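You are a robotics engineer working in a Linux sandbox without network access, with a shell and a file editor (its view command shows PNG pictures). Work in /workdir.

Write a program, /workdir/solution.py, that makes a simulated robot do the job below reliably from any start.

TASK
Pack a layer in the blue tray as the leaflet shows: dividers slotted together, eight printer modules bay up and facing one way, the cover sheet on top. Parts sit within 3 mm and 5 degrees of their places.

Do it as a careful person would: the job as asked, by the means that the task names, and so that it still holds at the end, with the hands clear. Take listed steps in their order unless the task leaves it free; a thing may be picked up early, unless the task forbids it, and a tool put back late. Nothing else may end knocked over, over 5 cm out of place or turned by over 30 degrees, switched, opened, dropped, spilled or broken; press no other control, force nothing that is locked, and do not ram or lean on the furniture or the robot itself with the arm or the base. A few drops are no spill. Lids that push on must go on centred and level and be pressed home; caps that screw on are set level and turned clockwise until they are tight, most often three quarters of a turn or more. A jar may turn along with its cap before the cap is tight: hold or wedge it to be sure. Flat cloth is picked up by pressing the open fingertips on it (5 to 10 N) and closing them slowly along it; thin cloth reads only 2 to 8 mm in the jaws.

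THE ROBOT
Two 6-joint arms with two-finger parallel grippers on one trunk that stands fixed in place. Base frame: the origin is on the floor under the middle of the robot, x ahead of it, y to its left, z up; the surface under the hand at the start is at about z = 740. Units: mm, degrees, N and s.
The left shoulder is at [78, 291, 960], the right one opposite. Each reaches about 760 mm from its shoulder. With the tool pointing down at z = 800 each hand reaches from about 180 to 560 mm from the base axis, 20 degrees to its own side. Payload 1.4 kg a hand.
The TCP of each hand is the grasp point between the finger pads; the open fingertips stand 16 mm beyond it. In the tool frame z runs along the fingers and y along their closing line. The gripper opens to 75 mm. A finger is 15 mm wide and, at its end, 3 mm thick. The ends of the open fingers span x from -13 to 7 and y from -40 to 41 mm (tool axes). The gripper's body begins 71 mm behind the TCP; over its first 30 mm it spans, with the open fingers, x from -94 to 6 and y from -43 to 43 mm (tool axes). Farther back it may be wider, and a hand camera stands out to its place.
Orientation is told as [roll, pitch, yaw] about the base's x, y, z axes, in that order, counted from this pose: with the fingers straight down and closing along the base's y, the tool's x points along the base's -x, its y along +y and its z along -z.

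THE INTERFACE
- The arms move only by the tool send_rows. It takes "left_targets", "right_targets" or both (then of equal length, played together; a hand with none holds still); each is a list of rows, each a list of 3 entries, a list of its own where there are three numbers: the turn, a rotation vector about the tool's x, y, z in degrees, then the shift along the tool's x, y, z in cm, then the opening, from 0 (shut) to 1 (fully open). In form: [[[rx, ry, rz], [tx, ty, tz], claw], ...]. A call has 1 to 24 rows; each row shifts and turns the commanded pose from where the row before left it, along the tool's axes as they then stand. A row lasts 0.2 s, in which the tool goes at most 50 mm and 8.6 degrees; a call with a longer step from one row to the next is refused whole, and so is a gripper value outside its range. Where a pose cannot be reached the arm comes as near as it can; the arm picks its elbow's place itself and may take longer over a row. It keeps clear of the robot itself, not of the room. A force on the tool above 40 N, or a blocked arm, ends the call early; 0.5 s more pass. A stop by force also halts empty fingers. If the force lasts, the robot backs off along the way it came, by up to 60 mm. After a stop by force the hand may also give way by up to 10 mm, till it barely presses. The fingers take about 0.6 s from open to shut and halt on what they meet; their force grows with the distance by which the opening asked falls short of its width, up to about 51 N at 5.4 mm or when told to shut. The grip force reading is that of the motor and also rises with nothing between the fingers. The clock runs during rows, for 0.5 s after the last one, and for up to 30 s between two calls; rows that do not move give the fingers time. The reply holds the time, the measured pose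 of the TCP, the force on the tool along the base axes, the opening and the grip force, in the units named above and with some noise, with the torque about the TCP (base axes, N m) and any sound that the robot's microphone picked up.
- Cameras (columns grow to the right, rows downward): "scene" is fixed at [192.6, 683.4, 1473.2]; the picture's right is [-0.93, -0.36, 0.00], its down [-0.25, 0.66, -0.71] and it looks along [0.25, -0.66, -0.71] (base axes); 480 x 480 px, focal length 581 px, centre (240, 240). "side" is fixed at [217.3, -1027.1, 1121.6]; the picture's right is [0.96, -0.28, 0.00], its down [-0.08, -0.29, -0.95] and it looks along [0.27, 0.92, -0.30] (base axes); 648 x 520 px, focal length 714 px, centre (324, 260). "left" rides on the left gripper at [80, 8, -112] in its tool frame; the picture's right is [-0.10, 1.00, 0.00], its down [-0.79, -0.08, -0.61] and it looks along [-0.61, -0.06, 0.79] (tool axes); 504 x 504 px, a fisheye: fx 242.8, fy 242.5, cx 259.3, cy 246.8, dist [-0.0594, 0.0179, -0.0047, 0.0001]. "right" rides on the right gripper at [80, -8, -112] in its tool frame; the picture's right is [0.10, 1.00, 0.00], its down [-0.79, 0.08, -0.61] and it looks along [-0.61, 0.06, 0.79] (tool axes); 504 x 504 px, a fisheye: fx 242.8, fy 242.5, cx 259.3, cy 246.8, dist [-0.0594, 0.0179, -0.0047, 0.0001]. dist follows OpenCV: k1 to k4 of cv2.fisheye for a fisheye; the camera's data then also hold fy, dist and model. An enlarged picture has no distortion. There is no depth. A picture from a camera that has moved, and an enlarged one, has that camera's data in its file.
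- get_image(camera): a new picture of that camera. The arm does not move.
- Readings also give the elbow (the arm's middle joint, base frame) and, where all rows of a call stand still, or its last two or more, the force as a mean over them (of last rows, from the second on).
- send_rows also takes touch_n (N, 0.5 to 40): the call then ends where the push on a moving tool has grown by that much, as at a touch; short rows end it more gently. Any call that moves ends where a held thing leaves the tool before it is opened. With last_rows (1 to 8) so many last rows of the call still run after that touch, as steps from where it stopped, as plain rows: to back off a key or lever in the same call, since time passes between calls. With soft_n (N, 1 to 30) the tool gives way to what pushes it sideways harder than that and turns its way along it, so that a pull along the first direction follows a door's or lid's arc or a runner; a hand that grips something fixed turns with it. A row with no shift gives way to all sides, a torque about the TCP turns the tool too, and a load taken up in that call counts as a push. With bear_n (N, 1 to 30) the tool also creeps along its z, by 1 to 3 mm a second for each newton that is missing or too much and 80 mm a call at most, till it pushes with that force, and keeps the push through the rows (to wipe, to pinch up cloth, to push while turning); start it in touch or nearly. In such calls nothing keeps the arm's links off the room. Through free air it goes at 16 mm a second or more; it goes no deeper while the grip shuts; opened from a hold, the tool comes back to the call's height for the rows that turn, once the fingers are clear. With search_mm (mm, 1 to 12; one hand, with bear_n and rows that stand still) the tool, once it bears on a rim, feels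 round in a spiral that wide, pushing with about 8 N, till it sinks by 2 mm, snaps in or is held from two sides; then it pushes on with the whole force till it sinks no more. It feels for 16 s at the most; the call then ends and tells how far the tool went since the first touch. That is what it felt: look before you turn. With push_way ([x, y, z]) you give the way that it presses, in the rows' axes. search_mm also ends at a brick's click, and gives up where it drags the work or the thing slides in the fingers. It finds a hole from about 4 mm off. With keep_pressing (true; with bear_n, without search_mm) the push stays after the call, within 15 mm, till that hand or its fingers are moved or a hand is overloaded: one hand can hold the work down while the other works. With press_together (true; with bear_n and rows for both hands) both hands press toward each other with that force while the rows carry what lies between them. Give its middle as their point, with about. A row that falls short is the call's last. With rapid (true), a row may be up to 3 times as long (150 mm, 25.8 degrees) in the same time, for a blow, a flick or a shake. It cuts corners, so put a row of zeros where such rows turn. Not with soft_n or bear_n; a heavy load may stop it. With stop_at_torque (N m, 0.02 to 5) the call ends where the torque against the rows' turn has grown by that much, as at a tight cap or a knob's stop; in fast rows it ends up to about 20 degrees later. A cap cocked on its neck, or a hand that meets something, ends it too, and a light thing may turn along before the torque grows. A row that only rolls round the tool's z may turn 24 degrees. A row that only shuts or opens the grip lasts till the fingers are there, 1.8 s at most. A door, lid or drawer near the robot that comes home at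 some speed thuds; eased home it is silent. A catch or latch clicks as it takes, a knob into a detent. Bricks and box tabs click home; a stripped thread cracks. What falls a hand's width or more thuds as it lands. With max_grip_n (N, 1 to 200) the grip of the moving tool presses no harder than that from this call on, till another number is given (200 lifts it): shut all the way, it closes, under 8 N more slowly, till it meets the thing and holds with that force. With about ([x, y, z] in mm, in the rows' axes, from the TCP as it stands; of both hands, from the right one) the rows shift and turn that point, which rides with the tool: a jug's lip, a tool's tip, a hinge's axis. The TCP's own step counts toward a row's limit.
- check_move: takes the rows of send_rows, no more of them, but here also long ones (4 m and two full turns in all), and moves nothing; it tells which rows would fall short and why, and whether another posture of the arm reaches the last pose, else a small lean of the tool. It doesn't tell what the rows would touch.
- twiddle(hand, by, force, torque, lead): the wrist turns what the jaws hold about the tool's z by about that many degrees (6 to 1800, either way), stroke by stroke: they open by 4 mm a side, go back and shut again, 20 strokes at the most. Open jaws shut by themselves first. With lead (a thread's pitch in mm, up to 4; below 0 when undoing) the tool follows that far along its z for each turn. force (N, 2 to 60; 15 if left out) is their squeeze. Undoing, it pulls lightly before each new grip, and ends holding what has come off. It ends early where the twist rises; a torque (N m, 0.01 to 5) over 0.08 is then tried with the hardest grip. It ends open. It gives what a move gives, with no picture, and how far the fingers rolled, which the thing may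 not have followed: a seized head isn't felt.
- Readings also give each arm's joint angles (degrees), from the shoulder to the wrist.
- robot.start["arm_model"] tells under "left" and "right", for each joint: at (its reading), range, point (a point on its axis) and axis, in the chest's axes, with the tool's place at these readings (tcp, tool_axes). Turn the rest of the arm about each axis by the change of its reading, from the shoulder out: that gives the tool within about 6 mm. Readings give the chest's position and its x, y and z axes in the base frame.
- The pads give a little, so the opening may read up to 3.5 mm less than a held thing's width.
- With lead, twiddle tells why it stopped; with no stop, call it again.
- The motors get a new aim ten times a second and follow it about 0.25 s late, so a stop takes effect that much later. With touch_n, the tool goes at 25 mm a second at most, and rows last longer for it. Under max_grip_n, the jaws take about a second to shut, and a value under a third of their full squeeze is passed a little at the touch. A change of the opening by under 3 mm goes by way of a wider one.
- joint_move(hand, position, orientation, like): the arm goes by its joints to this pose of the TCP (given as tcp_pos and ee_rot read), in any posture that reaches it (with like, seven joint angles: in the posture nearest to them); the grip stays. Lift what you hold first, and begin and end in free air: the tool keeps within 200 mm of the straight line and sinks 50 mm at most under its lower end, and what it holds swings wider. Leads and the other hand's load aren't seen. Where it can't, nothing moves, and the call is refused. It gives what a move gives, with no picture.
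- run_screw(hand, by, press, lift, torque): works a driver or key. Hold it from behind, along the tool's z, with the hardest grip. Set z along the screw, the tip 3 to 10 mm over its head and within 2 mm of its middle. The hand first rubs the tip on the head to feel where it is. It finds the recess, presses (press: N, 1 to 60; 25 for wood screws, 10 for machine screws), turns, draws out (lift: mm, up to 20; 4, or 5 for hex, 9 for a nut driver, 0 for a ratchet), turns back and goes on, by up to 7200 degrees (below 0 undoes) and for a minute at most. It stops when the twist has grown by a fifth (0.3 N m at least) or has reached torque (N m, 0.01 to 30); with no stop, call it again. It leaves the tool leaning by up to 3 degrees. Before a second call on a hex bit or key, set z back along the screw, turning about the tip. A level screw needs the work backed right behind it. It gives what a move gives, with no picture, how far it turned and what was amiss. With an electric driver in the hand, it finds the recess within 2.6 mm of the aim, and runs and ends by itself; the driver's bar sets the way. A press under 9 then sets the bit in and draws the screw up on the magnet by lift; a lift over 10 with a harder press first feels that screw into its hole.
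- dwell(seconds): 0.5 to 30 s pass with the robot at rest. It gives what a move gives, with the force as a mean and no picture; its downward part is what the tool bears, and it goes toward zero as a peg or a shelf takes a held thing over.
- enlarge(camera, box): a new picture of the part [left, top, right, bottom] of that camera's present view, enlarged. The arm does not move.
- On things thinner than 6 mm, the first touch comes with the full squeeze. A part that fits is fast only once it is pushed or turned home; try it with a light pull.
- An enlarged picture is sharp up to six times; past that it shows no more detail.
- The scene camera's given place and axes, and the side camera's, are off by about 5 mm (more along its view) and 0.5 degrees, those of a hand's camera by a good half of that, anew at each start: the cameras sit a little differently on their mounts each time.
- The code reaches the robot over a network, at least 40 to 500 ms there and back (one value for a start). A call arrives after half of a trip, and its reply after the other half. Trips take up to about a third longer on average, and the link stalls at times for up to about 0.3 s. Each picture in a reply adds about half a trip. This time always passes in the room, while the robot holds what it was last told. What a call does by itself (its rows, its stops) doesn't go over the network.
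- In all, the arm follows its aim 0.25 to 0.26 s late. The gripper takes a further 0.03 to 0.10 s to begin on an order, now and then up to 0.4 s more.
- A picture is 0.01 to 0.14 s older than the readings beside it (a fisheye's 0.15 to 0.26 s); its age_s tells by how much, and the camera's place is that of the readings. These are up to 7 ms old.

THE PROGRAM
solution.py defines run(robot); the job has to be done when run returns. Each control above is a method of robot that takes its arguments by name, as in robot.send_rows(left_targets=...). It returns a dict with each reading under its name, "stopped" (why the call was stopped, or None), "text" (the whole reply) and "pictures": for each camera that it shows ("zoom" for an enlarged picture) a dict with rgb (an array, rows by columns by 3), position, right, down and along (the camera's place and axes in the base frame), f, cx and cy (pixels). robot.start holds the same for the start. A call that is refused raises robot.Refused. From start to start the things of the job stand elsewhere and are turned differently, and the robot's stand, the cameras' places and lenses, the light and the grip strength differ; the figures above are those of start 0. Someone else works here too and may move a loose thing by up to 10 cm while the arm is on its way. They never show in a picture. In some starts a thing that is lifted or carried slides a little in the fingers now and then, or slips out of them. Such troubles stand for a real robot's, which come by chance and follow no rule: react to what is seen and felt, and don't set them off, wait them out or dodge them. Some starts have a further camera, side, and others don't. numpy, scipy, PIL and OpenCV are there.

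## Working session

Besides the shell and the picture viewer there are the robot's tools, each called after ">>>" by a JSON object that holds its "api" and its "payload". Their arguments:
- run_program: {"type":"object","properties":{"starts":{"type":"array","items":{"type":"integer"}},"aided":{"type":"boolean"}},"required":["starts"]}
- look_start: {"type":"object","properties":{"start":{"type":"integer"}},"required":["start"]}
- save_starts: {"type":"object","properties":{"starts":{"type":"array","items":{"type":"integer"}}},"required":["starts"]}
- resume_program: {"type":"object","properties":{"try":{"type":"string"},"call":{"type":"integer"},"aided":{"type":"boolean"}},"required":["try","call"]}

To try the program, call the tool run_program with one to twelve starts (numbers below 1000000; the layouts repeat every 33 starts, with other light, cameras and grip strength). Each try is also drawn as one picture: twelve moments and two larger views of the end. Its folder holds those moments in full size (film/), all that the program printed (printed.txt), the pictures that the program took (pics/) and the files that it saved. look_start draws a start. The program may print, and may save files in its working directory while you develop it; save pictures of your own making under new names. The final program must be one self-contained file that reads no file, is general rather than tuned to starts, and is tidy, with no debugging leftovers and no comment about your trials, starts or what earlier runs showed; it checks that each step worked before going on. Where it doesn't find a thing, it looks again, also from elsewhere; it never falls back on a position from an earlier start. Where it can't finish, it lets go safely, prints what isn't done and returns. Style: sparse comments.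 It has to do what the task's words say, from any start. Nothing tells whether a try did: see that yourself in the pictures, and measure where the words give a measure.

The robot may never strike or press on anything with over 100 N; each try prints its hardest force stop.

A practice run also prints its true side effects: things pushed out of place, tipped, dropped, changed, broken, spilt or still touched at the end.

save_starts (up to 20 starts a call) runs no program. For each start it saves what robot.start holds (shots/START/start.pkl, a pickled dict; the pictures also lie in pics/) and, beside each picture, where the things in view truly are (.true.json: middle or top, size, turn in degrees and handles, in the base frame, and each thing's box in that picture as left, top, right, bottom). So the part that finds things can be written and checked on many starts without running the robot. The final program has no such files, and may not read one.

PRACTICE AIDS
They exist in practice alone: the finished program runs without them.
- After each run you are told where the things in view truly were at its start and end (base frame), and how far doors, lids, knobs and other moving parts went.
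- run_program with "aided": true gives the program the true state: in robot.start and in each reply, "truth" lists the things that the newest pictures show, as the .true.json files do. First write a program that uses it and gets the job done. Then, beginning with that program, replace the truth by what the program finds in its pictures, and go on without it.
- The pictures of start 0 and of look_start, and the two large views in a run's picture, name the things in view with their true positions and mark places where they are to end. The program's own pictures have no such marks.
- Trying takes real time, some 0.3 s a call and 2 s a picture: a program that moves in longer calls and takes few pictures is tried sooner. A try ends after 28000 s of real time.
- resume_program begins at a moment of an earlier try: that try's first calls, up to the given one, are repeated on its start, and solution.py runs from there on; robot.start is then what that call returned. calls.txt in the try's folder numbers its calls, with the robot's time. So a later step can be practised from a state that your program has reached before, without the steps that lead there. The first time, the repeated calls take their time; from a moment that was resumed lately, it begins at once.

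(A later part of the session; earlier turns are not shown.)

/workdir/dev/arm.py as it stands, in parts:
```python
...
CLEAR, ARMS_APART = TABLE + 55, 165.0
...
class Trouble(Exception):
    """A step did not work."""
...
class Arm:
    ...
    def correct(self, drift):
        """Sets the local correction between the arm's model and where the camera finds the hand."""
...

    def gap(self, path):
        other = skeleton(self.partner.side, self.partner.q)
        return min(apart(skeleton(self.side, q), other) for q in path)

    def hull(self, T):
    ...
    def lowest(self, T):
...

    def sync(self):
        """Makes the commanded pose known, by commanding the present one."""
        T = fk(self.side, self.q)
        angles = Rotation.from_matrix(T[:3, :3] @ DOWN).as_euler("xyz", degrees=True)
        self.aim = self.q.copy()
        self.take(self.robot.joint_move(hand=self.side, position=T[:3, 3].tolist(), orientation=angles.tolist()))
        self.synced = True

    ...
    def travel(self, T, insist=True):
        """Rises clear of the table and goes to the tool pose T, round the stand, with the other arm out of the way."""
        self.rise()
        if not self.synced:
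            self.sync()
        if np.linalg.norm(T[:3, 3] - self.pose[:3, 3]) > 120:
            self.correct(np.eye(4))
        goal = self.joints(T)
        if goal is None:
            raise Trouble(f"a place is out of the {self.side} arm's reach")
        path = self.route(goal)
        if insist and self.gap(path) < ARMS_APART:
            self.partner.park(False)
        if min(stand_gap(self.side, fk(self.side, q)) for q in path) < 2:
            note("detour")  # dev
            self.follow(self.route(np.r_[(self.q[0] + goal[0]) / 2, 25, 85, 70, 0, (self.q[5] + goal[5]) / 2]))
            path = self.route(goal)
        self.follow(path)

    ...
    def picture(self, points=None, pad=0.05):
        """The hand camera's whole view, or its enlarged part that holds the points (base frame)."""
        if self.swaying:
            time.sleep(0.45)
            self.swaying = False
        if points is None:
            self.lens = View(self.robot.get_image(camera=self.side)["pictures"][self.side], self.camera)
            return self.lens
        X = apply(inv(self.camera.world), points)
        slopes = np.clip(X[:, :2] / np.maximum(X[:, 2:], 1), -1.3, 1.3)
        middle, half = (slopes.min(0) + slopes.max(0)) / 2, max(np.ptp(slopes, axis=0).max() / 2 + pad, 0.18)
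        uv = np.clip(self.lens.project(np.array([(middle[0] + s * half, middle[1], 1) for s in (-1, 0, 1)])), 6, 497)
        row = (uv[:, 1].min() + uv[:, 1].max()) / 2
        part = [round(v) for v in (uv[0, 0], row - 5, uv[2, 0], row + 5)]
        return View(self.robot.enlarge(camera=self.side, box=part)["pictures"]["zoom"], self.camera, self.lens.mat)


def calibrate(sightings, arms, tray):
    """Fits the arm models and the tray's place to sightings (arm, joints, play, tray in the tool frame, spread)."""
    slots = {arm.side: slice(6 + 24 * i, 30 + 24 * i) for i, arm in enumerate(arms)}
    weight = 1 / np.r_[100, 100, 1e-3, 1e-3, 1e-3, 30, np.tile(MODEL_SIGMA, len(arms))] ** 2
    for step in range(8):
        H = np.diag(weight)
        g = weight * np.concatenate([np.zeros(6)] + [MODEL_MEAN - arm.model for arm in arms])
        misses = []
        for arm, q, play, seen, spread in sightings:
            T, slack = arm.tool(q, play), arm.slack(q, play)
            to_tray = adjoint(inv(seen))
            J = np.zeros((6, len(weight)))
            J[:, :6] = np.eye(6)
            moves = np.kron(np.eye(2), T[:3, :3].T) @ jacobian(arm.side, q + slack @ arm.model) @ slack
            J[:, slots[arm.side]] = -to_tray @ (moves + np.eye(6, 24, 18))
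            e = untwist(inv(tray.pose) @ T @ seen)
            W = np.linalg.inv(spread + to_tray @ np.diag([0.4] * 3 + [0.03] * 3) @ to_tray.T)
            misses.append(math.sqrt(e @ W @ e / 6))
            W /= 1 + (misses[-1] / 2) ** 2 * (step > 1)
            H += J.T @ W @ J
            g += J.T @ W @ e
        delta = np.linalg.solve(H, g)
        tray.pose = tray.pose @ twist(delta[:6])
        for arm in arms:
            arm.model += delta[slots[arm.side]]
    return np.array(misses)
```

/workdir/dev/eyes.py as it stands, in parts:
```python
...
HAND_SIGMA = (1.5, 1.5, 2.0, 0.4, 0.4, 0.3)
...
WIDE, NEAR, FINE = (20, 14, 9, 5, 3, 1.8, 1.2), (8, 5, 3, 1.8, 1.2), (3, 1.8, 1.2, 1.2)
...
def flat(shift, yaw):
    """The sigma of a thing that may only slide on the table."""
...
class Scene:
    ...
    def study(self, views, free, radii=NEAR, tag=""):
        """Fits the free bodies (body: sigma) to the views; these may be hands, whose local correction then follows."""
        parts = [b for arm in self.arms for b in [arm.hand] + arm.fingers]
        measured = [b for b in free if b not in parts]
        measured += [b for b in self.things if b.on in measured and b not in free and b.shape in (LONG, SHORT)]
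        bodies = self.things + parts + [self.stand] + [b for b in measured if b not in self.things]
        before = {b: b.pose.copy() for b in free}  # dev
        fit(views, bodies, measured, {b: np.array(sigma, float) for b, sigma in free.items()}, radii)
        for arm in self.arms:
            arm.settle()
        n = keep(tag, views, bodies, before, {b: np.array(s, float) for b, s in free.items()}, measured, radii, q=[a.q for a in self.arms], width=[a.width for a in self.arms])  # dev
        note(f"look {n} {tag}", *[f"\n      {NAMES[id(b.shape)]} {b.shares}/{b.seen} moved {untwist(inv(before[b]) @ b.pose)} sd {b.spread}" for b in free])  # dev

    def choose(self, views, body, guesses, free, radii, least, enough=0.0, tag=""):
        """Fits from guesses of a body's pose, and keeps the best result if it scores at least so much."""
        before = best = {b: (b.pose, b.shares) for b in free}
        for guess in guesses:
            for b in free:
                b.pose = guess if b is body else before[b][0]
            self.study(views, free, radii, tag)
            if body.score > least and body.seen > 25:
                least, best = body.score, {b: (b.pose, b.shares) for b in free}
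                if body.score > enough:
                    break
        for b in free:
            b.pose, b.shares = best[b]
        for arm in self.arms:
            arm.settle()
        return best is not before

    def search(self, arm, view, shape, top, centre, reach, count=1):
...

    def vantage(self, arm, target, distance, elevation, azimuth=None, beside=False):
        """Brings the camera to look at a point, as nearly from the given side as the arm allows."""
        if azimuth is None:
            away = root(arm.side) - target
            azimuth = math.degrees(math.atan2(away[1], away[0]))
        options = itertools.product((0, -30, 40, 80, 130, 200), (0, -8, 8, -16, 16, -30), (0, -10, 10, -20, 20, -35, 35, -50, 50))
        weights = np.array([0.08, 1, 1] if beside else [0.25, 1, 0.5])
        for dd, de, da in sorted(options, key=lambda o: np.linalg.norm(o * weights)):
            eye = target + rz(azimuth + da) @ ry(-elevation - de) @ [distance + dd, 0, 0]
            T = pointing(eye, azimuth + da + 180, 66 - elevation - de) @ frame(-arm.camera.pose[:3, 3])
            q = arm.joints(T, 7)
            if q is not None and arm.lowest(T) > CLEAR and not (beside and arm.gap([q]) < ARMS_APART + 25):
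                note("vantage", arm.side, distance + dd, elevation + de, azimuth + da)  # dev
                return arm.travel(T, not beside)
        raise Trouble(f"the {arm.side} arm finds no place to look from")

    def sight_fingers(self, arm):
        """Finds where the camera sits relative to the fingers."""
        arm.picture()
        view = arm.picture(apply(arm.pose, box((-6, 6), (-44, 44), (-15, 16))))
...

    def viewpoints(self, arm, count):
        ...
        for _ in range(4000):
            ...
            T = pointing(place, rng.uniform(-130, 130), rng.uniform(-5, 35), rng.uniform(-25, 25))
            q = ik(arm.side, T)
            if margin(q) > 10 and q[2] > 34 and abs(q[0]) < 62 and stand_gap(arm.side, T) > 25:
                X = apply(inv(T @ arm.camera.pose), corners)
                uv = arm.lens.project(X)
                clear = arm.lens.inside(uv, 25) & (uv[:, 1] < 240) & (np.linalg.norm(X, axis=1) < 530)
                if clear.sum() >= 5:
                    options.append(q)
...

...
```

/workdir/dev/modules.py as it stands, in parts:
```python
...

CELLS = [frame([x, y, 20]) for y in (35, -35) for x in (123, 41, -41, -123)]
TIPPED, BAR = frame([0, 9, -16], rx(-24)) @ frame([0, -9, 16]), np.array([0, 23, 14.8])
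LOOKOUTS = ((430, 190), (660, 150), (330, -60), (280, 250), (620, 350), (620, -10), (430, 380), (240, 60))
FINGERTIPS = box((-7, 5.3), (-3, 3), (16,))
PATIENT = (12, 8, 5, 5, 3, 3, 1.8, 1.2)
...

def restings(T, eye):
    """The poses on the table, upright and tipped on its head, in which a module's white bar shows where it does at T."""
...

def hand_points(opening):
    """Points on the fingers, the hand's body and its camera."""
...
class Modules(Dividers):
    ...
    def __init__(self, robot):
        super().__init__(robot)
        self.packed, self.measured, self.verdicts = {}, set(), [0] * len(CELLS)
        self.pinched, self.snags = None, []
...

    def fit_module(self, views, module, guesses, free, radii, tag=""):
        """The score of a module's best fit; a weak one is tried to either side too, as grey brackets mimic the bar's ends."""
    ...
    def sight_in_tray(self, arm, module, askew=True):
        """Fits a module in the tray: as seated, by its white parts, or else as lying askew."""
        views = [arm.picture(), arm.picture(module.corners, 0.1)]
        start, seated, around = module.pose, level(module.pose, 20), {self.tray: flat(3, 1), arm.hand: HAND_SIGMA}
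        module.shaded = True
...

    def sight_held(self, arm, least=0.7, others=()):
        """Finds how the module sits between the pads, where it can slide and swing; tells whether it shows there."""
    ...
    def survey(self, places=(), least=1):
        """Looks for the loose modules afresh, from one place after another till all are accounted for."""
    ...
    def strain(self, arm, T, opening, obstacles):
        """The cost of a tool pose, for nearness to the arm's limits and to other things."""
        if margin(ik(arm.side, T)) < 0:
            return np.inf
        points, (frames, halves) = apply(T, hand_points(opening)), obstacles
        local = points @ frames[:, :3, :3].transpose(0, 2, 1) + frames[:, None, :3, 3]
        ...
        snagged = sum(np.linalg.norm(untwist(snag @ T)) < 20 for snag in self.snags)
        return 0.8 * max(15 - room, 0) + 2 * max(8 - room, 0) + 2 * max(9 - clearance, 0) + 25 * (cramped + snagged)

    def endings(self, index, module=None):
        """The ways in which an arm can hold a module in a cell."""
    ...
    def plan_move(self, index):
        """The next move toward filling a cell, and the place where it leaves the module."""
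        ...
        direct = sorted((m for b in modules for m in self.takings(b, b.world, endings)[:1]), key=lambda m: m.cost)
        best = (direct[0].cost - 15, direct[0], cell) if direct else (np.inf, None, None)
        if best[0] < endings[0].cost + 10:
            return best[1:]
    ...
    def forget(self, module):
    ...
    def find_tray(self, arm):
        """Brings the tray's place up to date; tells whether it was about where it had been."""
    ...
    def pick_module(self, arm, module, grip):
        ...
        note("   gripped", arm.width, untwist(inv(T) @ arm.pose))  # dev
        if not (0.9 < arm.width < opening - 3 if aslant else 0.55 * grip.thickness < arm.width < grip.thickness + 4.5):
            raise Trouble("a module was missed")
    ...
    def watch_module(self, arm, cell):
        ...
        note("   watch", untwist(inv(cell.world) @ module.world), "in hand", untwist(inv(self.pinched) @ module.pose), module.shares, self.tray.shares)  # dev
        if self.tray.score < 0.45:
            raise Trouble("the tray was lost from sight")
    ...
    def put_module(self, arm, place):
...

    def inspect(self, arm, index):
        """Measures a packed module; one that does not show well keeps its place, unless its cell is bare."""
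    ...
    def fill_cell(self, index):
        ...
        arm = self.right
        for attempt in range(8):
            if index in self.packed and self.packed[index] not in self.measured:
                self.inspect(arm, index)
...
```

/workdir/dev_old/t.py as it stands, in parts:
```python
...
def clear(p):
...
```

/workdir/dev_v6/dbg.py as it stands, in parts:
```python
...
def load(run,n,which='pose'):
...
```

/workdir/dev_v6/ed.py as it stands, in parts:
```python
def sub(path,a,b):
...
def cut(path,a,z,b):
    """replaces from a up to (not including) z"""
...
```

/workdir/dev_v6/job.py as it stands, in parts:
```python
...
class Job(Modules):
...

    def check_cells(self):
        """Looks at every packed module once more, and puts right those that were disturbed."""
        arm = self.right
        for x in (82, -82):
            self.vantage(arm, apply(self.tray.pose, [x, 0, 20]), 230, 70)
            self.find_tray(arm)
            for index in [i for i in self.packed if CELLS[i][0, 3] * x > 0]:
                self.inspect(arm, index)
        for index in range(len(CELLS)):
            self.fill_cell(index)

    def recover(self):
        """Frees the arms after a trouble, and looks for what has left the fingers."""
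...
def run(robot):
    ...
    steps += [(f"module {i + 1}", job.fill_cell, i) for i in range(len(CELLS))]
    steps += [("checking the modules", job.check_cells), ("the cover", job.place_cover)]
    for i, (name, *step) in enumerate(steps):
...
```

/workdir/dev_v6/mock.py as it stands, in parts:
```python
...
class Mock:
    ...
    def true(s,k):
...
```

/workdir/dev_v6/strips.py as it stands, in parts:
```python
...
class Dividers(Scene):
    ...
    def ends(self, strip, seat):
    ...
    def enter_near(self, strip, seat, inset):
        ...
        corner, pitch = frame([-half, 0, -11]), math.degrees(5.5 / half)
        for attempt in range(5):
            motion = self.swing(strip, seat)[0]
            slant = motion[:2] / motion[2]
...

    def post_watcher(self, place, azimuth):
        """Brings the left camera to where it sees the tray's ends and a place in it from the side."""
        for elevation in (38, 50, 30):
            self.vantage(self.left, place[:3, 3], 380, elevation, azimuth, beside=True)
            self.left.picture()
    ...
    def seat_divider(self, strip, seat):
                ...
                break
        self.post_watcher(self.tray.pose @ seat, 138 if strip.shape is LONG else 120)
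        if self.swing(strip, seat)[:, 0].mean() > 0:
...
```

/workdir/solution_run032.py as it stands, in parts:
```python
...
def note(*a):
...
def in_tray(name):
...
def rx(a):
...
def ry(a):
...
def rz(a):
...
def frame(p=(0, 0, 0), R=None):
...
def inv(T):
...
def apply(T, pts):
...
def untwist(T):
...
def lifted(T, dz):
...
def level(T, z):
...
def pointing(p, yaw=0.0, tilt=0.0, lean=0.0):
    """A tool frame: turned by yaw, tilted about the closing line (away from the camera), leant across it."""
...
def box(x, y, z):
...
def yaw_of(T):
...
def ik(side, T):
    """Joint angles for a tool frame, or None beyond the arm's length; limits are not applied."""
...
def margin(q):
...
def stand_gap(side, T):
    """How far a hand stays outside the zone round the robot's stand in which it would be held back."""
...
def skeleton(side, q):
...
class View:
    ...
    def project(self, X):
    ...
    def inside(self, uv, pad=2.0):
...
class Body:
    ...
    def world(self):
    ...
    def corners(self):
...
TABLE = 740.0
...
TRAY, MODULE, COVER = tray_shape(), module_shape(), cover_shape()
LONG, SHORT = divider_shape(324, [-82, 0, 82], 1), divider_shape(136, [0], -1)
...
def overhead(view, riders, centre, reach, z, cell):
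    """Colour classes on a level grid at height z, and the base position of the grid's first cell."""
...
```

```bash
cd /workdir; for s in 231 237 244 246 248 250 253 258 261; do echo == $s; sed -n '/STEP the cover/,$p' runs/032_start$s/log.txt | grep '   cover\|TROUBLE\|vantage\|gripped' | sed 's/  */ /g; s/\[ /[/g; s/ \]/]/g' | cut -c1-150; done
```

```text
== 231
[558 1099] gripped 18.7 [-1.26 -0.36 0.08 0.28 0.21 -0.] [0.94 0.97 0.97] vs truth [1.64 -0.93 0.5] yaw 0.6 tilt 0
[563 1110] vantage left 510 38 138
[568 1114] cover [-2.59 0.48 43.57 0.23 0.1 -0.04] [0.82 0.95 0.86] [0.8 0.84 0.84] [2. -1. 81.]/-180/0
[571 1123] cover [-0.41 0.31 6.88 0.43 0.01 -0.09] [0.69 0.91 0.74] [0.29 0.96 0.77] [-0. -1. 44.]/-180/0
[574 1128] cover [-0.67 0.87 -0.26 -0.01 0.03 -0.14] [0.75 0.9 0.75] [0.16 0.96 0.85] [1. -2. 38.]/-180/0
[580 1139] cover [-0. 0.58 -1.08 0.08 -0.11 -0.08] [0.92 0.96 0.93] [0.32 0.95 0.86] [1. -2. 37.]/-180/0
== 237
[759 1120] gripped 19.0 [0.5 1.04 0.44 -0.25 0.17 0.07] [0.96 0.97 0.97] vs truth [3.09 7.37 -0.5] yaw 1.3 tilt 0
[764 1130] vantage left 510 30 138
[769 1135] cover [0.93 0.99 42.61 -0.02 0.1 0.13] [0.85 0.92 0.91] [0.78 0.5 0.54] [-1. -2. 80.]/-180/0
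[772 1141] cover [1.06 2.13 9.5 0.12 -0.11 0.18] [0.74 0.96 0.84] [0.9 0.93 0.93] [-1. -2. 46.]/-180/0
[777 1148] cover [-1.49 0.04 1.31 -0.11 0.11 -0.22] [0.74 0.97 0.83] [0.87 0.93 0.92] [1. -0. 38.]/179/0
[782 1155] cover [-0.94 0.08 0.85 -0.23 -0.01 -0.09] [0.75 0.97 0.83] [0.79 0.92 0.9] [1. -0. 38.]/179/0
[788 1164] cover [-0.79 0.18 0.8 -0.16 -0.07 -0.07] [0.81 0.98 0.9] [0.86 0.93 0.92] [1. -0. 37.]/179/0
== 244
[649 1094] gripped 18.8 [0.68 -0.24 0.32 -0.02 0.15 -0.19] [0.91 0.95 0.95] vs truth [6.42 -3.94 -0.5] yaw -0.6 tilt 0
[654 1105] vantage left 510 38 138
[659 1108] cover [0.89 0.4 45.41 0.25 0.16 0.46] [0.76 0.9 0.83] [0.88 0.89 0.89] [-1. -1. 83.]/-180/0
[662 1115] cover [0.71 0.17 9.2 -0.14 0.08 -0.11] [0.78 0.95 0.82] [0.74 0.98 0.89] [-1. -1. 46.]/179/0
[667 1122] cover [-1.45 -1.22 0.7 -0.21 -0.16 -0.17] [0.79 0.92 0.8] [0.78 0.97 0.91] [1. 1. 38.]/179/0
[674 1133] cover [-0.28 -0.56 0.52 -0.22 0.03 0.03] [0.81 0.94 0.81] [0.78 0.97 0.93] [0. 0. 38.]/-180/0
[680 1142] cover [-0.17 -0.53 0.1 -0.14 -0.13 0.06] [0.81 0.96 0.83] [0.71 0.96 0.9] [0. 0. 37.]/-180/0
== 246
[548 817] gripped 18.9 [1.27 -0.45 0.98 0.22 0.2 -0.37] [0.87 0.92 0.93] vs truth [-3.93 -3.58 -0.5] yaw -0.2 tilt 0
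[553 826] vantage left 510 30 138
[558 831] cover [0.1 -0.73 44.41 0.42 -0.1 -0.2] [0.82 0.9 0.89] [0.9 0.9 0.88] [-1. 1. 81.]/-180/0
[561 836] cover [0.16 1.61 7.25 0.55 -0.07 0.08] [0.78 0.95 0.88] [0.49 0.96 0.84] [-1. -2. 44.]/-180/0
[568 846] cover [0.48 0.87 1.11 0.22 -0.14 -0.07] [0.83 0.94 0.87] [0.79 0.98 0.93] [-1. -1. 38.]/-180/0
[574 853] cover [0.66 1.25 1.1 0.32 -0.2 -0.02] [0.9 0.94 0.9] [0.78 0.94 0.88] [-1. -1. 37.]/-180/0
== 248
[759 1187] gripped 60.7 [-1.83 -1. -1.36 0.25 -0.22 -0.05] [0.83 0.97 0.95] vs truth [1.49 -1.53 -0.5] yaw -0.4 tilt 0
[764 1199] vantage left 460 30 138
[769 1204] cover [-0.94 -0.54 46.57 -0.17 0.23 0.24] [0.76 0.86 0.94] [0.86 0.93 0.91] [0. 0. 84.]/-180/0
[772 1210] cover [-0.33 1.25 5.8 0.3 -0.06 0.3] [0.81 0.89 0.78] [0.47 0.85 0.72] [-0. -2. 43.]/-180/0
[779 1221] cover [-1.27 -2.73 2.92 -0.69 0.04 -0.43] [0.82 0.91 0.8] [0.78 0.85 0.74] [0. 3. 40.]/179/1
[785 1230] cover [-0.78 -2.35 2.35 -0.61 0.26 -0.27] [0.88 0.9 0.8] [0.83 0.92 0.82] [-1. 1. 40.]/179/1
[789 1236] cover [-0.23 -4.49 2.54 -0.93 0.13 0.01] [0.87 0.91 0.8] [0.9 0.95 0.88] [-1. 3. 41.]/-180/1
[795 1246] cover [0. -4.37 0.16 0.11 -0.36 0.15] [0.77 0.97 0.8] [0.87 0.96 0.9] [-1. 4. 37.]/-180/0
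[795 1246] TROUBLE place_cover () the cover does not sit in its place
[803 1265] gripped 18.7 [-0.49 0.21 -1.91 -0.06 0.01 -0.08] [0.82 0.97 0.96] vs truth [0.35 -1.92 -1.83] yaw -0.5 tilt 0
[807 1271] vantage left 510 30 138
[812 1276] cover [-0.46 -0.37 41.23 0.26 0.29 -0.52] [0.78 0.95 0.91] [0.89 0.9 0.91] [0. 0. 79.]/179/0
[815 1283] cover [1.79 0.45 8.59 -0.06 -0.41 0.19] [0.69 0.96 0.84] [0.88 0.98 0.89] [-2. -1. 45.]/-180/0
[819 1288] cover [-0.4 -1.16 2.59 -0.54 0.11 0.04] [0.77 0.96 0.86] [0.9 0.99 0.93] [0. 1. 39.]/-180/1
[827 1300] cover [0.76 -0.47 0.72 -0.01 -0.16 -0.02] [0.73 0.96 0.86] [0.83 0.98 0.92] [-2. 0. 38.]/-180/0
[833 1309] cover [0.86 -0.27 0.81 0.09 -0.19 -0.02] [0.9 0.95 0.93] [0.8 0.96 0.9] [-2. 0. 37.]/-180/0
== 250
[732 1139] gripped 18.7 [0.27 1.53 1.23 -0.16 0.06 -0.11] [0.89 0.95 0.95] vs truth [-3.69 -3.15 -0.5] yaw -0.2 tilt 0
[737 1150] vantage left 510 30 138
[742 1155] cover [0.31 3.23 45.9 -0.17 -0.3 0.04] [0.82 0.9 0.9] [0.91 0.7 0.83] [-1. -4. 83.]/179/0
[745 1162] cover [-0.79 1.63 7.27 0.33 -0.07 -0.22] [0.75 0.94 0.81] [0.8 0.95 0.87] [-0. -2. 44.]/179/0
[749 1168] cover [-0.43 -2.74 2.93 -0.64 -0.11 0.06] [0.73 0.95 0.81] [0.87 0.98 0.89] [-1. 2. 40.]/179/1
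[753 1174] cover [-0.79 -2.96 2.74 -0.66 0.01 -0.2] [0.72 0.95 0.8] [0.85 0.97 0.89] [0. 3. 40.]/179/1
[757 1180] cover [-0.18 0.49 0.16 -0.13 -0.12 0.] [0.67 0.95 0.78] [0.87 0.96 0.9] [-1. -1. 38.]/179/0
[763 1188] cover [-0.05 0.66 0.31 -0.11 -0.17 0.04] [0.83 0.96 0.89] [0.88 0.97 0.9] [-1. -1. 37.]/179/0
== 253
[618 1020] gripped 18.8 [-1.07 0.42 0.44 0.1 -0.04 0.17] [0.93 0.98 0.98] vs truth [9.4 -1.55 -0.5] yaw -0.1 tilt 0
[623 1031] vantage left 460 30 138
[626 1035] vantage left 510 42 128
[629 1039] vantage left 460 30 138
[632 1043] vantage left 300 40 127.05
[635 1050] TROUBLE place_cover () the tray was lost from sight
[639 1063] vantage left 460 30 138
[644 1067] cover [4.27 8.59 43.15 -3.95 -6.56 -0.25] [0.77 0.91 0.9] [0.66 0.45 0.46] [-5. -2. 79.]/-180/8
[647 1074] cover [0.6 1.65 7.59 0.03 -0.26 0.12] [0.77 0.96 0.84] [0.24 0.14 0.24] [-1. 5. 43.]/-180/0
[651 1079] cover [0.98 -1.08 6.49 -0.35 -0.16 0.07] [0.73 0.96 0.85] [0.13 0.2 0.26] [-0. 8. 42.]/-180/0
[659 1091] cover [0.75 1.15 4.46 0.09 -0.14 0.11] [0.76 0.95 0.84] [0.05 0.15 0.21] [-1. 5. 41.]/-180/0
[665 1100] cover [2.14 1.46 1.48 0.11 -0.42 0.12] [0.86 0.94 0.91] [0.09 0.12 0.16] [-0. 6. 37.]/-180/0
[665 1100] TROUBLE place_cover () the cover does not sit in its place
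[673 1116] gripped 18.9 [1.26 -0.65 0.08 0.09 0.28 0.02] [0.66 0.92 0.76] vs truth [6.7 5.18 0.48] yaw 0.5 tilt 0
[677 1122] vantage left 460 30 138
[682 1126] cover [-2.58 -8.08 43.15 -0.04 0.42 -0.02] [0.77 0.95 0.88] [0.85 0.89 0.85] [2. 8. 81.]/-180/1
[685 1133] cover [-1.62 1.46 7.58 0.28 -0.35 -0.28] [0.63 0.96 0.82] [0.71 0.93 0.83] [-0. -2. 45.]/-180/0
[690 1140] cover [0.51 0.08 0.19 0.04 -0.26 -0.02] [0.65 0.95 0.81] [0.9 0.98 0.93] [-2. -0. 38.]/-180/0
[696 1149] cover [1.06 0.52 0.68 0.16 -0.31 -0.02] [0.85 0.95 0.89] [0.88 0.97 0.94] [-2. -0. 37.]/-180/0
== 258
[548 914] gripped 19.1 [1.08 -1.12 2.39 0.11 0.31 -0.05] [0.86 0.94 0.94] vs truth [5.08 -0.34 -0.5] yaw 1.0 tilt 0
[553 924] vantage left 510 30 138
[558 929] cover [-0.28 2.12 41.44 0.89 -0.11 0.01] [0.87 0.91 0.94] [0.73 0.54 0.84] [-1. -3. 79.]/179/1
[561 936] cover [-1.02 2.22 6.49 0.34 0.23 -0.14] [0.79 0.96 0.85] [0.77 0.98 0.93] [1. -2. 43.]/179/1
[566 944] cover [0.74 -0.85 0.65 -0.23 -0.27 -0.02] [0.75 0.97 0.83] [0.75 0.96 0.91] [-1. 1. 38.]/179/0
[571 952] cover [-0.68 0.68 0.57 -0.12 0.09 0.03] [0.76 0.96 0.82] [0.53 0.84 0.66] [0. -1. 39.]/179/0
[577 961] cover [-0.69 1.02 -0.71 -0.04 -0.32 0.03] [0.87 0.92 0.9] [0.48 0.7 0.34] [0. -1. 37.]/179/0
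== 261
[736 1136] gripped 18.6 [-0.76 -0.08 -0.25 -0.06 -0.06 -0.03] [0.93 0.98 0.98] vs truth [14.87 11.72 -0.5] yaw 1.6 tilt 0
[741 1145] vantage left 510 38 138
[746 1148] cover [0.74 1.65 43.38 0.15 -0.1 0.04] [0.78 0.93 0.84] [0.87 0.61 0.78] [-1. -3. 81.]/-180/0
[749 1154] cover [1.38 0.71 10.16 0.17 -0.16 -0.03] [0.73 0.92 0.76] [0.57 0.96 0.85] [-1. -1. 47.]/-180/0
[756 1164] cover [-1.56 -0.41 -0.6 -0.15 -0.04 -0.12] [0.75 0.91 0.74] [0.31 0.68 0.51] [1. -0. 38.]/-180/0
[764 1175] cover [-0.13 -1.3 0.55 -0.43 -0.04 -0.18] [0.76 0.9 0.75] [0.33 0.52 0.29] [0. 1. 40.]/179/0
[770 1183] cover [0.19 -1.09 -1.86 0.07 -0.09 -0.12] [0.8 0.95 0.81] [0.58 0.5 0.23] [0. 1. 37.]/179/0
```

```bash
cd /workdir; cat dev/layouts.py; cat dev/plan0.py; python - <<'EOF'
import json,glob,numpy as np
for s in range(0,33,3):
    T={}
    for f in glob.glob(f'shots/{s}/pics/*.true.json'):
        d=json.load(open(f));d=d if isinstance(d,list) else d.get('things',d)
        for t in d: T[t['name']]=t
    if s==0: print({k:{a:b for a,b in v.items() if a not in('name','box')} for k,v in T.items() if 'printer' not in k and 'divider' not in k})
    tr=[v for k,v in T.items() if 'layer tray' in k][0]
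    for k,v in T.items():
        if 'leaflet' in k: print(s,tr['centre'],tr['yaw'],k,np.subtract(v['centre'],tr['centre']),v['size'],v['yaw'],v['tilt'])
EOF
```

```text
import json,glob
def layout(s):
    T={}
    for f in glob.glob(f'/workdir/shots/{s}/pics/*.true.json'):
        d=json.load(open(f))
        for t in (d if isinstance(d,list) else d.get('things',d)):
            T[(t['name'],tuple(t.get('centre',[0])))]=t
    return lambda n:[t for k,t in T.items() if n in k[0]]
"""Runs the planners on the true layouts, without a robot."""
import sys,time,pickle;sys.path.insert(0,'/workdir/dev')
from layouts import layout
from modules import *
import log,os
os.chdir('/tmp')
class R: pass
def scene(s,cls=Modules):
    r=R();r.start=pickle.load(open(f'/workdir/shots/{s}/start.pkl','rb'));S=cls(r);L=layout(s)
    t=L('layer tray')[0];S.tray=Body(TRAY,facing(frame([*t['centre'][:2],TABLE],rz(t['yaw'])),[1,0]))
    t=L('long div')[0];T=facing(frame([*t['centre'][:2],TABLE],rz(t['yaw'])),[1,0])
    S.rack=Body(RACK,T@frame([0,-45,0]));S.rack_home=S.rack.pose[:3,3]
    t=L('cover sheet')[0];S.cover=Body(COVER,frame(t['centre'],rz(t['yaw'])))
    S.things=[S.tray,S.rack,S.cover]+[Body(SHORT if i else LONG, frame([0, 45 - 30 * i, 16]), S.rack) for i in range(4)]
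    S.things+=[Body(MODULE,frame(t['centre'],rz(t['yaw'])@rx(-t['tilt']*(t['tilt']>15)))) for t in L('printer module') if t['centre'][1]>-300]
    S.floor.bare[:,int((S.rack.pose[0,3]-65+50)/5):]=1
    return S
if __name__=='__main__':
  for s in map(int,sys.argv[1:]):
    t0=time.time();S=scene(s);strips=S.things[3:7]
    way=(root('right')-S.tray.pose[:3,3])*[1,1,0];way/=np.linalg.norm(way)
    pull=next((d for d in range(0,36,5) if S.plan_divider(strips[0],SEATS[0],pull=d*way)[0]>20),36)
    S.tray.pose=frame(pull*way)@S.tray.pose
    out=['pull %d'%pull]
    for i,b in enumerate(strips):
        m,g,lean=S.plan_divider(b,SEATS[i]);out.append('%.0f/%d'%(m,lean));b.pose,b.on=SEATS[i],S.tray
        if i in(1,2):
            sh=S.needed_shove();S.rack.pose=frame([sh,0,0])@S.rack.pose
            if sh:out.append('shove %d'%sh)
    for i in range(8):
        for k in range(4):
            try: m,p=S.plan_move(i)
            except Trouble as e: out.append('FAIL %s %s'%(e,[b.world[:2,3].round() for b in S.loose]));break
            lean=np.linalg.norm(rotvec((inv(m.grip.held)@m.grip.taken)[:3,:3]))
            out.append('%s%s%s%.0f%s'%(m.arm.side[0],'C' if p.on else 'r',{3.5:'p',15:'h',1.6:'l'}[m.grip.thickness],m.cost,'^%d'%round(lean) if lean>1 else ''))
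            m.module.pose,m.module.on=p.pose,p.on
            if p.on: S.packed[i]=m.module;break
        else: out.append('LOOP')
        if i not in S.packed: break
    print(s,*out,'%.0fs'%(time.time()-t0),flush=True)
{'blue layer tray': {'centre': [477.0, -142.0, 751.0], 'size': [331.0, 143.0, 22.0], 'yaw': 96.0, 'tilt': 0, 'foot_top_z': [740.0, 762.0]}, 'cover sheet': {'centre': [374.0, -471.0, 776.0], 'size': [340.0, 152.0, 3.0], 'yaw': 7.0, 'tilt': 0, 'foot_top_z': [775.0, 778.0]}, 'feed card': {'centre': [410.0, 185.0, 741.0], 'size': [200.0, 350.0, 3.0], 'yaw': -90.0, 'tilt': 0, 'foot_top_z': [740.0, 743.0]}}
```

```bash
cd /workdir; python - <<'EOF'
import sys;sys.path.insert(0,'/workdir')
import cv2,glob
from mont import mont
ims=[cv2.imread(f) for f in ['shots/0/pics/000_scene.png','shots/0/pics/000_side.png']]
print([i.shape for i in ims if i is not None]);print(glob.glob('shots/0/pics/*'))
cv2.imwrite('m.png',cv2.hconcat([cv2.resize(ims[0],None,fx=2,fy=2,interpolation=cv2.INTER_CUBIC),cv2.resize(ims[1],None,fx=2,fy=2,interpolation=cv2.INTER_CUBIC)[:960]]))
EOF
cat shots/0/pics/000_side.json; cat shots/0/pics/000_scene.json
```

```text
[(480, 480, 3), (520, 648, 3)]
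['shots/0/pics/000_scene.png', 'shots/0/pics/000_left.json', 'shots/0/pics/000_left.png', 'shots/0/pics/000_side.true.json', 'shots/0/pics/000_scene.json', 'shots/0/pics/000_scene.true.json', 'shots/0/pics/000_right.true.json', 'shots/0/pics/000_right.png', 'shots/0/pics/000_left.true.json', 'shots/0/pics/000_side.json', 'shots/0/pics/000_right.json', 'shots/0/pics/000_side.png']
{"position": [217.3, -1027.1, 1121.6], "right": [0.9588, -0.2842, 0.0], "down": [-0.0849, -0.2863, -0.9544], "along": [0.2712, 0.915, -0.2987], "f": 714.3, "cx": 324.0, "cy": 260.0, "age_s": 0.085}{"position": [192.6, 683.4, 1473.2], "right": [-0.9338, -0.3578, 0.0], "down": [-0.2533, 0.661, -0.7064], "along": [0.2527, -0.6596, -0.7079], "f": 580.6, "cx": 240.0, "cy": 240.0, "age_s": 0.081}
```

View /workdir/m.png

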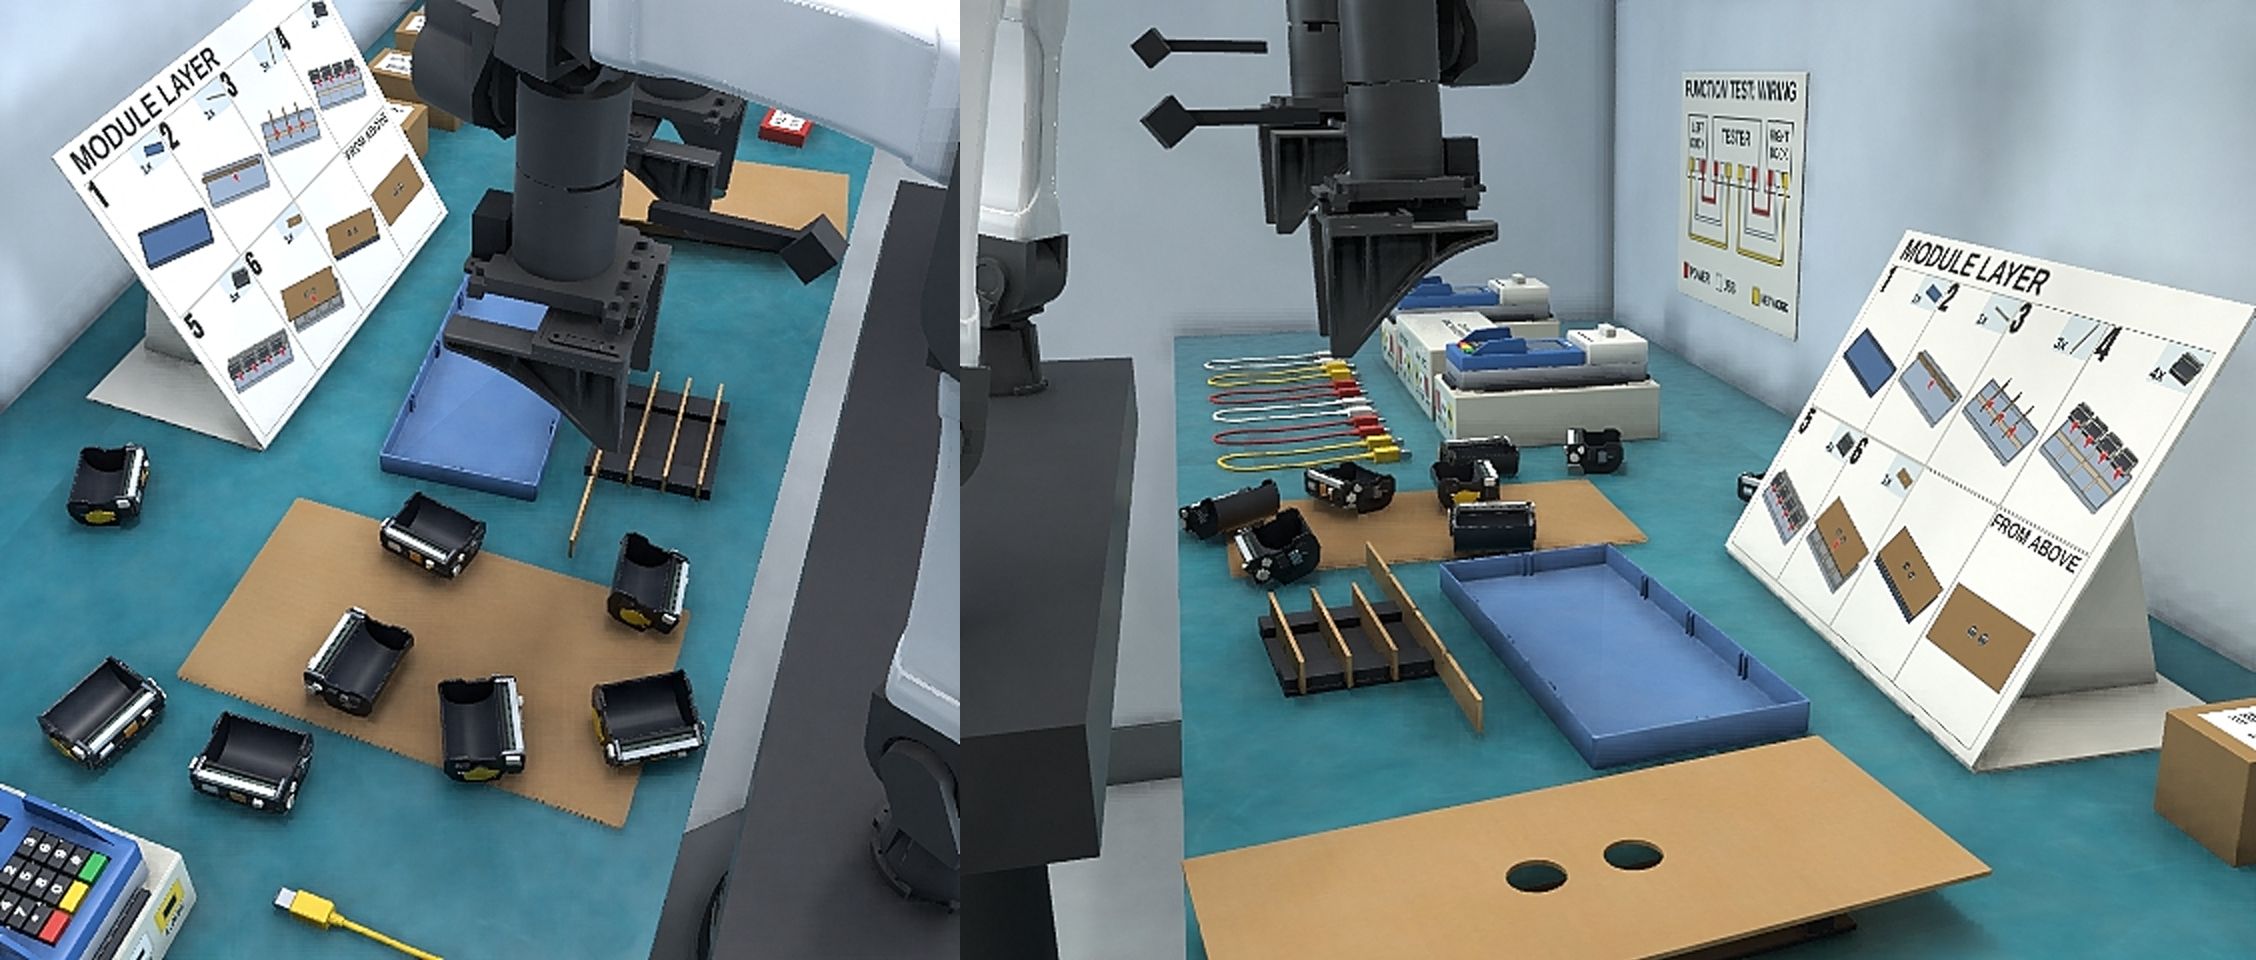

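```bash
cd /workdir; rm -rf dev_v7; cp -r dev dev_v7; cat > /tmp/e1.py <<'EOF'
import sys;sys.path.insert(0,'/workdir/dev')
from ed import *
# arm
sub('arm.py','''    def gap(self, path):
        other = skeleton(self.partner.side, self.partner.q)
''','''    def gap(self, path, partner_joints):
        other = skeleton(self.partner.side, partner_joints)
''')
sub('arm.py','self.gap(path) < ARMS_APART','self.gap(path, self.partner.q) < ARMS_APART')
sub('arm.py','''    def sync(self):''','''    def sees(self, T, points, rim):
        """Which points the camera shows with the tool at T, past the fingers and so many pixels inside the picture's rim."""
        uv = self.lens.project(apply(inv(T @ self.camera.pose), points))
        return self.lens.inside(uv, rim) & (uv[:, 1] < 240)

    def sync(self):''')
# eyes
sub('eyes.py','''b not in free and b.shape in (LONG, SHORT)]''','''b not in free and (b.shape in (LONG, SHORT) or b.shaded)]''')
sub('eyes.py','''    def choose(self, views''','''    def credible(self, view, body):
        """Whether a fit can count: a module's bay must be dark, and the tray in which it lies must fit too."""
        if body.shape is not MODULE or body in (self.left.held, self.right.held):
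            return body.seen > 25
        bay = apply(body.world, [0, -6, 8])
        dark = overhead(view, [], bay, 15, bay[2], 3.0)[0]["dark"].mean()
        note("      bay", dark) if dark < 0.8 else None  # dev
        return body.seen > 25 and (dark > 0.7 if body.on is None else dark > 0.55 and self.tray.score > 0.55)

    def choose(self, views''')
sub('eyes.py','''body.score > least and body.seen > 25:''','''body.score > least and self.credible(views[-1], body):''')
sub('eyes.py','''azimuth=None, beside=False):
        """Brings the camera to look at a point, as nearly from the given side as the arm allows."""''','''azimuth=None, beside=None):
        """Brings the camera to look at a point, as nearly from the given side as it can, beside a posture of the other arm."""''')
sub('eyes.py','''np.array([0.08, 1, 1] if beside else [0.25, 1, 0.5])''','''np.array([0.25, 1, 0.5] if beside is None else [0.08, 1, 1])''')
sub('eyes.py','''            if q is not None and arm.lowest(T) > CLEAR and not (beside and arm.gap([q]) < ARMS_APART + 25):''',
'''            if q is not None and q[2] > 30 and arm.lowest(T) > CLEAR and (beside is None or arm.gap([q], beside) > ARMS_APART + 25):''')
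sub('eyes.py','''arm.travel(T, not beside)''','''arm.travel(T, beside is None)''')
sub('eyes.py','''    def sight_fingers(self, arm):''','''    def overlook(self, points):
        """Brings a free hand's camera as steeply over points in the tray as it can get; returns its arm."""
        rng, best = np.random.default_rng(1), (np.inf, None, None)
        for arm in [arm for arm in self.arms if arm.held is None] * 4000:
            elevation, distance = rng.uniform(40, 80), rng.uniform(180, 280)
            eye = points.mean(0) + rz(rng.uniform(110, 250)) @ ry(-elevation) @ [distance, 0, 0]
            T = pointing(eye, rng.uniform(-130, 130), rng.uniform(-5, 40), rng.uniform(-20, 20)) @ frame(-arm.camera.pose[:3, 3])
            q = ik(arm.side, T)
            if margin(q) > 10 and q[2] > 36 and arm.sees(T, points, 70).all() and stand_gap(arm.side, T) > 25:
                cost = abs(70 - elevation) + 0.05 * distance + 0.06 * np.abs(q - arm.q).max()
                if cost < best[0] and arm.lowest(T) > CLEAR and apply(inv(self.tray.pose), arm.hull(T))[:, 1].max() < 190:
                    best = cost, arm, T
                    chosen = elevation, distance, q  # dev
        _, arm, T = best
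        if arm is None:
            raise Trouble("the tray cannot be seen from above")
        note("overlook", arm.side, *chosen)  # dev
        arm.travel(T)
        return arm

    def sight_fingers(self, arm):''')
cut('eyes.py','''                X = apply(inv(T @ arm.camera.pose), corners)''','''                if clear.sum()''','''                clear = arm.sees(T, corners, 25) & (np.linalg.norm(corners - apply(T, arm.camera.pose[:3, 3]), axis=1) < 530)
''')
# strips
sub('strips.py','''    def post_watcher(self, place, azimuth):
        """Brings the left camera to where it sees the tray's ends and a place in it from the side."""''','''    def post_watcher(self, place, azimuth, beside):
        """Brings the left camera to where it sees the tray's ends and a place in it, beside a posture of the right arm."""''')
sub('strips.py','azimuth, beside=True)','azimuth, beside)')
sub('strips.py','138 if strip.shape is LONG else 120)','138 if strip.shape is LONG else 120, arm.q)')
# modules
sub('modules.py','''CELLS = [frame([x, y, 20]) for y in (35, -35) for x in (123, 41, -41, -123)]
TIPPED, BAR = frame([0, 9, -16], rx(-24)) @ frame([0, -9, 16]), np.array([0, 23, 14.8])
''','''CELLS = [frame([x, y - 0.4, 20]) for y in (35, -35) for x in (123, 41, -41, -123)]
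# A module rests upright or tipped on its head; one that has fallen may lean on something.
RESTS, LEANS, BAR = (np.eye(3), rx(-24)), (rx(22), ry(18), ry(-18)), np.array([0, 23, 14.8])
''')
cut('modules.py','def restings(T, eye):','def hand_points','''def underside(T):
    return apply(T, np.vstack(MODULE.parts))[:, 2].min()


def restings(T, eye, tilts, floor=TABLE + 1):
    """The poses on a floor, at these tilts, in which a module's white bar shows where it does at T."""
    sight = apply(T, BAR) - eye
    for tilt in tilts:
        pose = frame(R=rz(yaw_of(T)) @ tilt)
        bar = apply(lifted(pose, floor - underside(pose)), BAR)
        yield frame(eye + sight * (bar[2] - eye[2]) / sight[2] - apply(pose, BAR)) @ pose


''')
cut('modules.py','    def fit_module(self','    def sight_held','''    def fit_module(self, views, module, guesses, free, tag=""):
        """The score of a module's best fit; a weak one is tried to either side too, as grey brackets mimic the bar's ends."""
        module.shaded = False
        if not self.choose(views, module, guesses, free, PATIENT, 0.4, 0.8, tag):
            return 0.0
        if module.score < 0.8:
            self.choose(views, module, [module.pose @ frame([x, 0, 0]) for x in (4, -4)], free, FINE, module.score, 0.8, tag)
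        return module.score

    def sight_loose(self, arm, module, known=False):
        """Fits a module that rests on the table; a known one needs less proof where it was, and more elsewhere."""
        view, eye, start = arm.picture(module.corners, 0.12), arm.camera.world[:3, 3], module.pose

        def guesses():
            yield start
            yield from restings(start, eye, RESTS)
            yield from restings(self.search(arm, view, MODULE, TABLE + 30, start[:2, 3], 30)[0][1], eye, RESTS + LEANS)
            if not known:
                yield from restings(start @ frame(BAR, rz(180)) @ frame(-BAR), eye, RESTS)
        score = self.fit_module([view], module, guesses(), {module: (8, 8, 4, 6, 5, 8)}, "module")
        shift = untwist(inv(start) @ module.pose)
        stayed = np.linalg.norm(shift[:3]) < 22 and np.linalg.norm(shift[3:]) < 12
        if score < (0.51 if not known else 0.45 if stayed else 0.72):
            module.pose = start
            return False
        gap = underside(module.pose) - (TABLE + 1)
        note("   lift", -gap)  # dev
        lift = frame([0, 0, -gap if gap < 10 else 0])
        module.pose = lift @ module.pose
        if known:
            arm.correct(lift @ arm.drift)
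        return True

    def sight_seated(self, arm, views, module, shifts):
        """Fits a module that stands in the tray by its white parts, from guesses shifted sideways."""
        guesses = [level(module.pose, 20) @ frame([x, 0, 0]) for x in shifts]
        free = {module: (3, 3, 0.3, 0.5, 0.5, 4), self.tray: flat(3, 1), arm.hand: HAND_SIGMA}
        module.shaded = True
        return self.choose(views, module, guesses, free, NEAR[1:], 0.66, 0.92, "packed")

    def sight_in_tray(self, arm, module):
        """Fits a module in the tray: as seated, or else as lying askew in a cell or on the dividers."""
        views, start, eye = arm.closeup(module), module.pose, apply(inv(self.tray.pose), arm.camera.world[:3, 3])
        if self.sight_seated(arm, views, module, (0, 4, -4)):
            return True
        guesses = [start, *restings(start, eye, RESTS[1:] + LEANS, 5), *restings(start, eye, RESTS, 24)]
        if self.fit_module(views, module, guesses, {module: (6, 6, 6, 9, 9, 9), self.tray: flat(3, 1), arm.hand: HAND_SIGMA}, "askew") > 0.55:
            return True
        module.pose = start
        return False

''')
sub('arm.py','''def calibrate(sightings''','''    def closeup(self, body):
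        return [self.picture(), self.picture(body.corners, 0.1)]


def calibrate(sightings''')
sub('arm.py','''self.lens.mat)


    def closeup''','''self.lens.mat)

    def closeup''')
sub('modules.py','''        if margin(ik(arm.side, T)) < 0:
            return np.inf
''','''        q = ik(arm.side, T)
        if margin(q) < 0:
            return np.inf
''')
sub('modules.py','''        return 0.8 * max(15 - room, 0) + 2 * max(8 - room, 0) + 2 * max(9 - clearance, 0) + 25 * (cramped + snagged)''',
'''        limits = 0.8 * max(15 - room, 0) + 2 * max(8 - room, 0) + 0.6 * max(50 - q[2], 0)
        return limits + 2 * max(9 - clearance, 0) + 25 * (cramped + snagged)''')
sub('modules.py','''(direct[0].cost - 15, direct[0], cell)''','''(direct[0].cost - 8, direct[0], cell)''')
sub('modules.py','''best[0] < endings[0].cost + 10:''','''best[0] < endings[0].cost + 6:''')
sub('modules.py','''        if not (0.9 < arm.width < opening - 3 if aslant else 0.55 * grip.thickness < arm.width < grip.thickness + 4.5):''',
'''        if not (0.9 < arm.width < opening - 3 if aslant else 0.55 * grip.thickness < arm.width < 1.15 * grip.thickness + 4):''')
sub('modules.py','''        views = [arm.picture(), arm.picture(module.corners, 0.1)]
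        module.pose, module.shaded''','''        views = arm.closeup(module)
        module.pose, module.shaded''')
sub('modules.py','''        if self.tray.score < 0.45:''','''        if self.tray.shares[:2].mean() < 0.55:''')
cut('modules.py','    def inspect(self',None,'''    def inspect(self, module):
        """Measures a module in the tray from above; one that does not show well keeps its place, unless that is bare."""
        self.measured.add(module)
        arm = self.overlook(module.corners[1::2])
        self.find_tray(arm)
        if not self.sight_in_tray(arm, module):
            maps, _ = overhead(arm.lens, arm.riders, module.world[:2, 3], 12, TABLE + 26, 3.0)
            note("   unseen", (maps["blue"] + maps["tan"]).mean())  # dev
            if module in self.loose or (maps["blue"] + maps["tan"]).mean() > 0.5:
                self.forget(module)
                self.survey([module.world[:2, 3]])
        for index in self.packed: self.packed[index] is module and note("   packed", index, untwist(inv(CELLS[index]) @ module.pose), "moved [0 0]", module.shares, in_tray("printer"))  # dev

    def glance(self, arm, index, allowed):
        """Looks at a packed module from where the arm stands; it counts as measured if it clearly sits well."""
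        module = self.packed[index]
        self.measured.discard(module)
        before, seated = module.pose, self.sight_seated(arm, arm.closeup(module), module, (0,))
        note("   packed", index, untwist(inv(CELLS[index]) @ module.pose), "moved", untwist(inv(before) @ module.pose)[:2], module.shares, in_tray("printer"), seated, module.seen)  # dev
        if seated and module.score > 0.75 and module.seen > 110 and self.sits_well(index, allowed):
            self.measured.add(module)
        else:
            module.pose = before

    def sits_well(self, index, allowed=3.0):
        miss = untwist(inv(CELLS[index]) @ self.packed[index].pose)
        return np.linalg.norm(miss[:2]) < allowed and abs(miss[2]) < 2.8 and np.linalg.norm(miss[3:]) < 4.2

    def fill_cell(self, index, allowed=2.2):
        """Moves modules till the cell holds one that sits well; each correction is judged a little more leniently."""
        for attempt in range(8):
            for module in self.modules:
                if module.on is self.tray and module not in self.measured and module in self.things:
                    self.inspect(module)
            if index in self.packed:
                if self.sits_well(index, min(allowed + 0.25 * self.corrections[index], 2.9)) or self.corrections[index] > 4:
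                    return
                self.corrections[index] += 1
            elif not self.loose:
                self.survey()
                continue
            move, place = self.plan_move(index)
            arm = move.arm
            note("MOVE", index, arm.side, "cell" if place.on else "relay", move.cost, move.module.world[:3, 3], yaw_of(move.module.world), "grip", move.grip.thickness, move.grip.cost, place.world[:3, 3])  # dev
            if arm.held is None:
                self.pick_module(arm, move.module, move.grip)
            self.put_module(arm, place)
            if place.on:
                self.packed[index] = move.module
                self.glance(arm, index, 1.9)
        raise Trouble("a module does not come to sit in its place")
''')
sub('modules.py','self.packed, self.measured, self.verdicts =','self.packed, self.measured, self.corrections =')
# job
cut('job.py','    def check_cells(self):','    def recover','''    def check_cells(self):
        """Looks at every packed module once more."""
        for x in (82, -82):
            arm = self.overlook(apply(self.tray.pose, box((x - 78, x + 78), (-25, 62), (35,))))
            self.find_tray(arm)
            for index in [i for i in self.packed if CELLS[i][0, 3] * x > 0]:
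                self.glance(arm, index, 2.4)

''')
sub('job.py','for attempt in range(5):\n            try:','for attempt in range(8):\n            try:')
sub('job.py','''    steps += [("checking the modules", job.check_cells), ("the cover", job.place_cover)]''','''    steps += [("checking the modules", job.check_cells)]
    steps += [(f"checking module {i + 1}", job.fill_cell, i, 2.7) for i in range(len(CELLS))]
    steps += [("the cover", job.place_cover)]''')
EOF
python /tmp/e1.py
```

```text
(no output)
```

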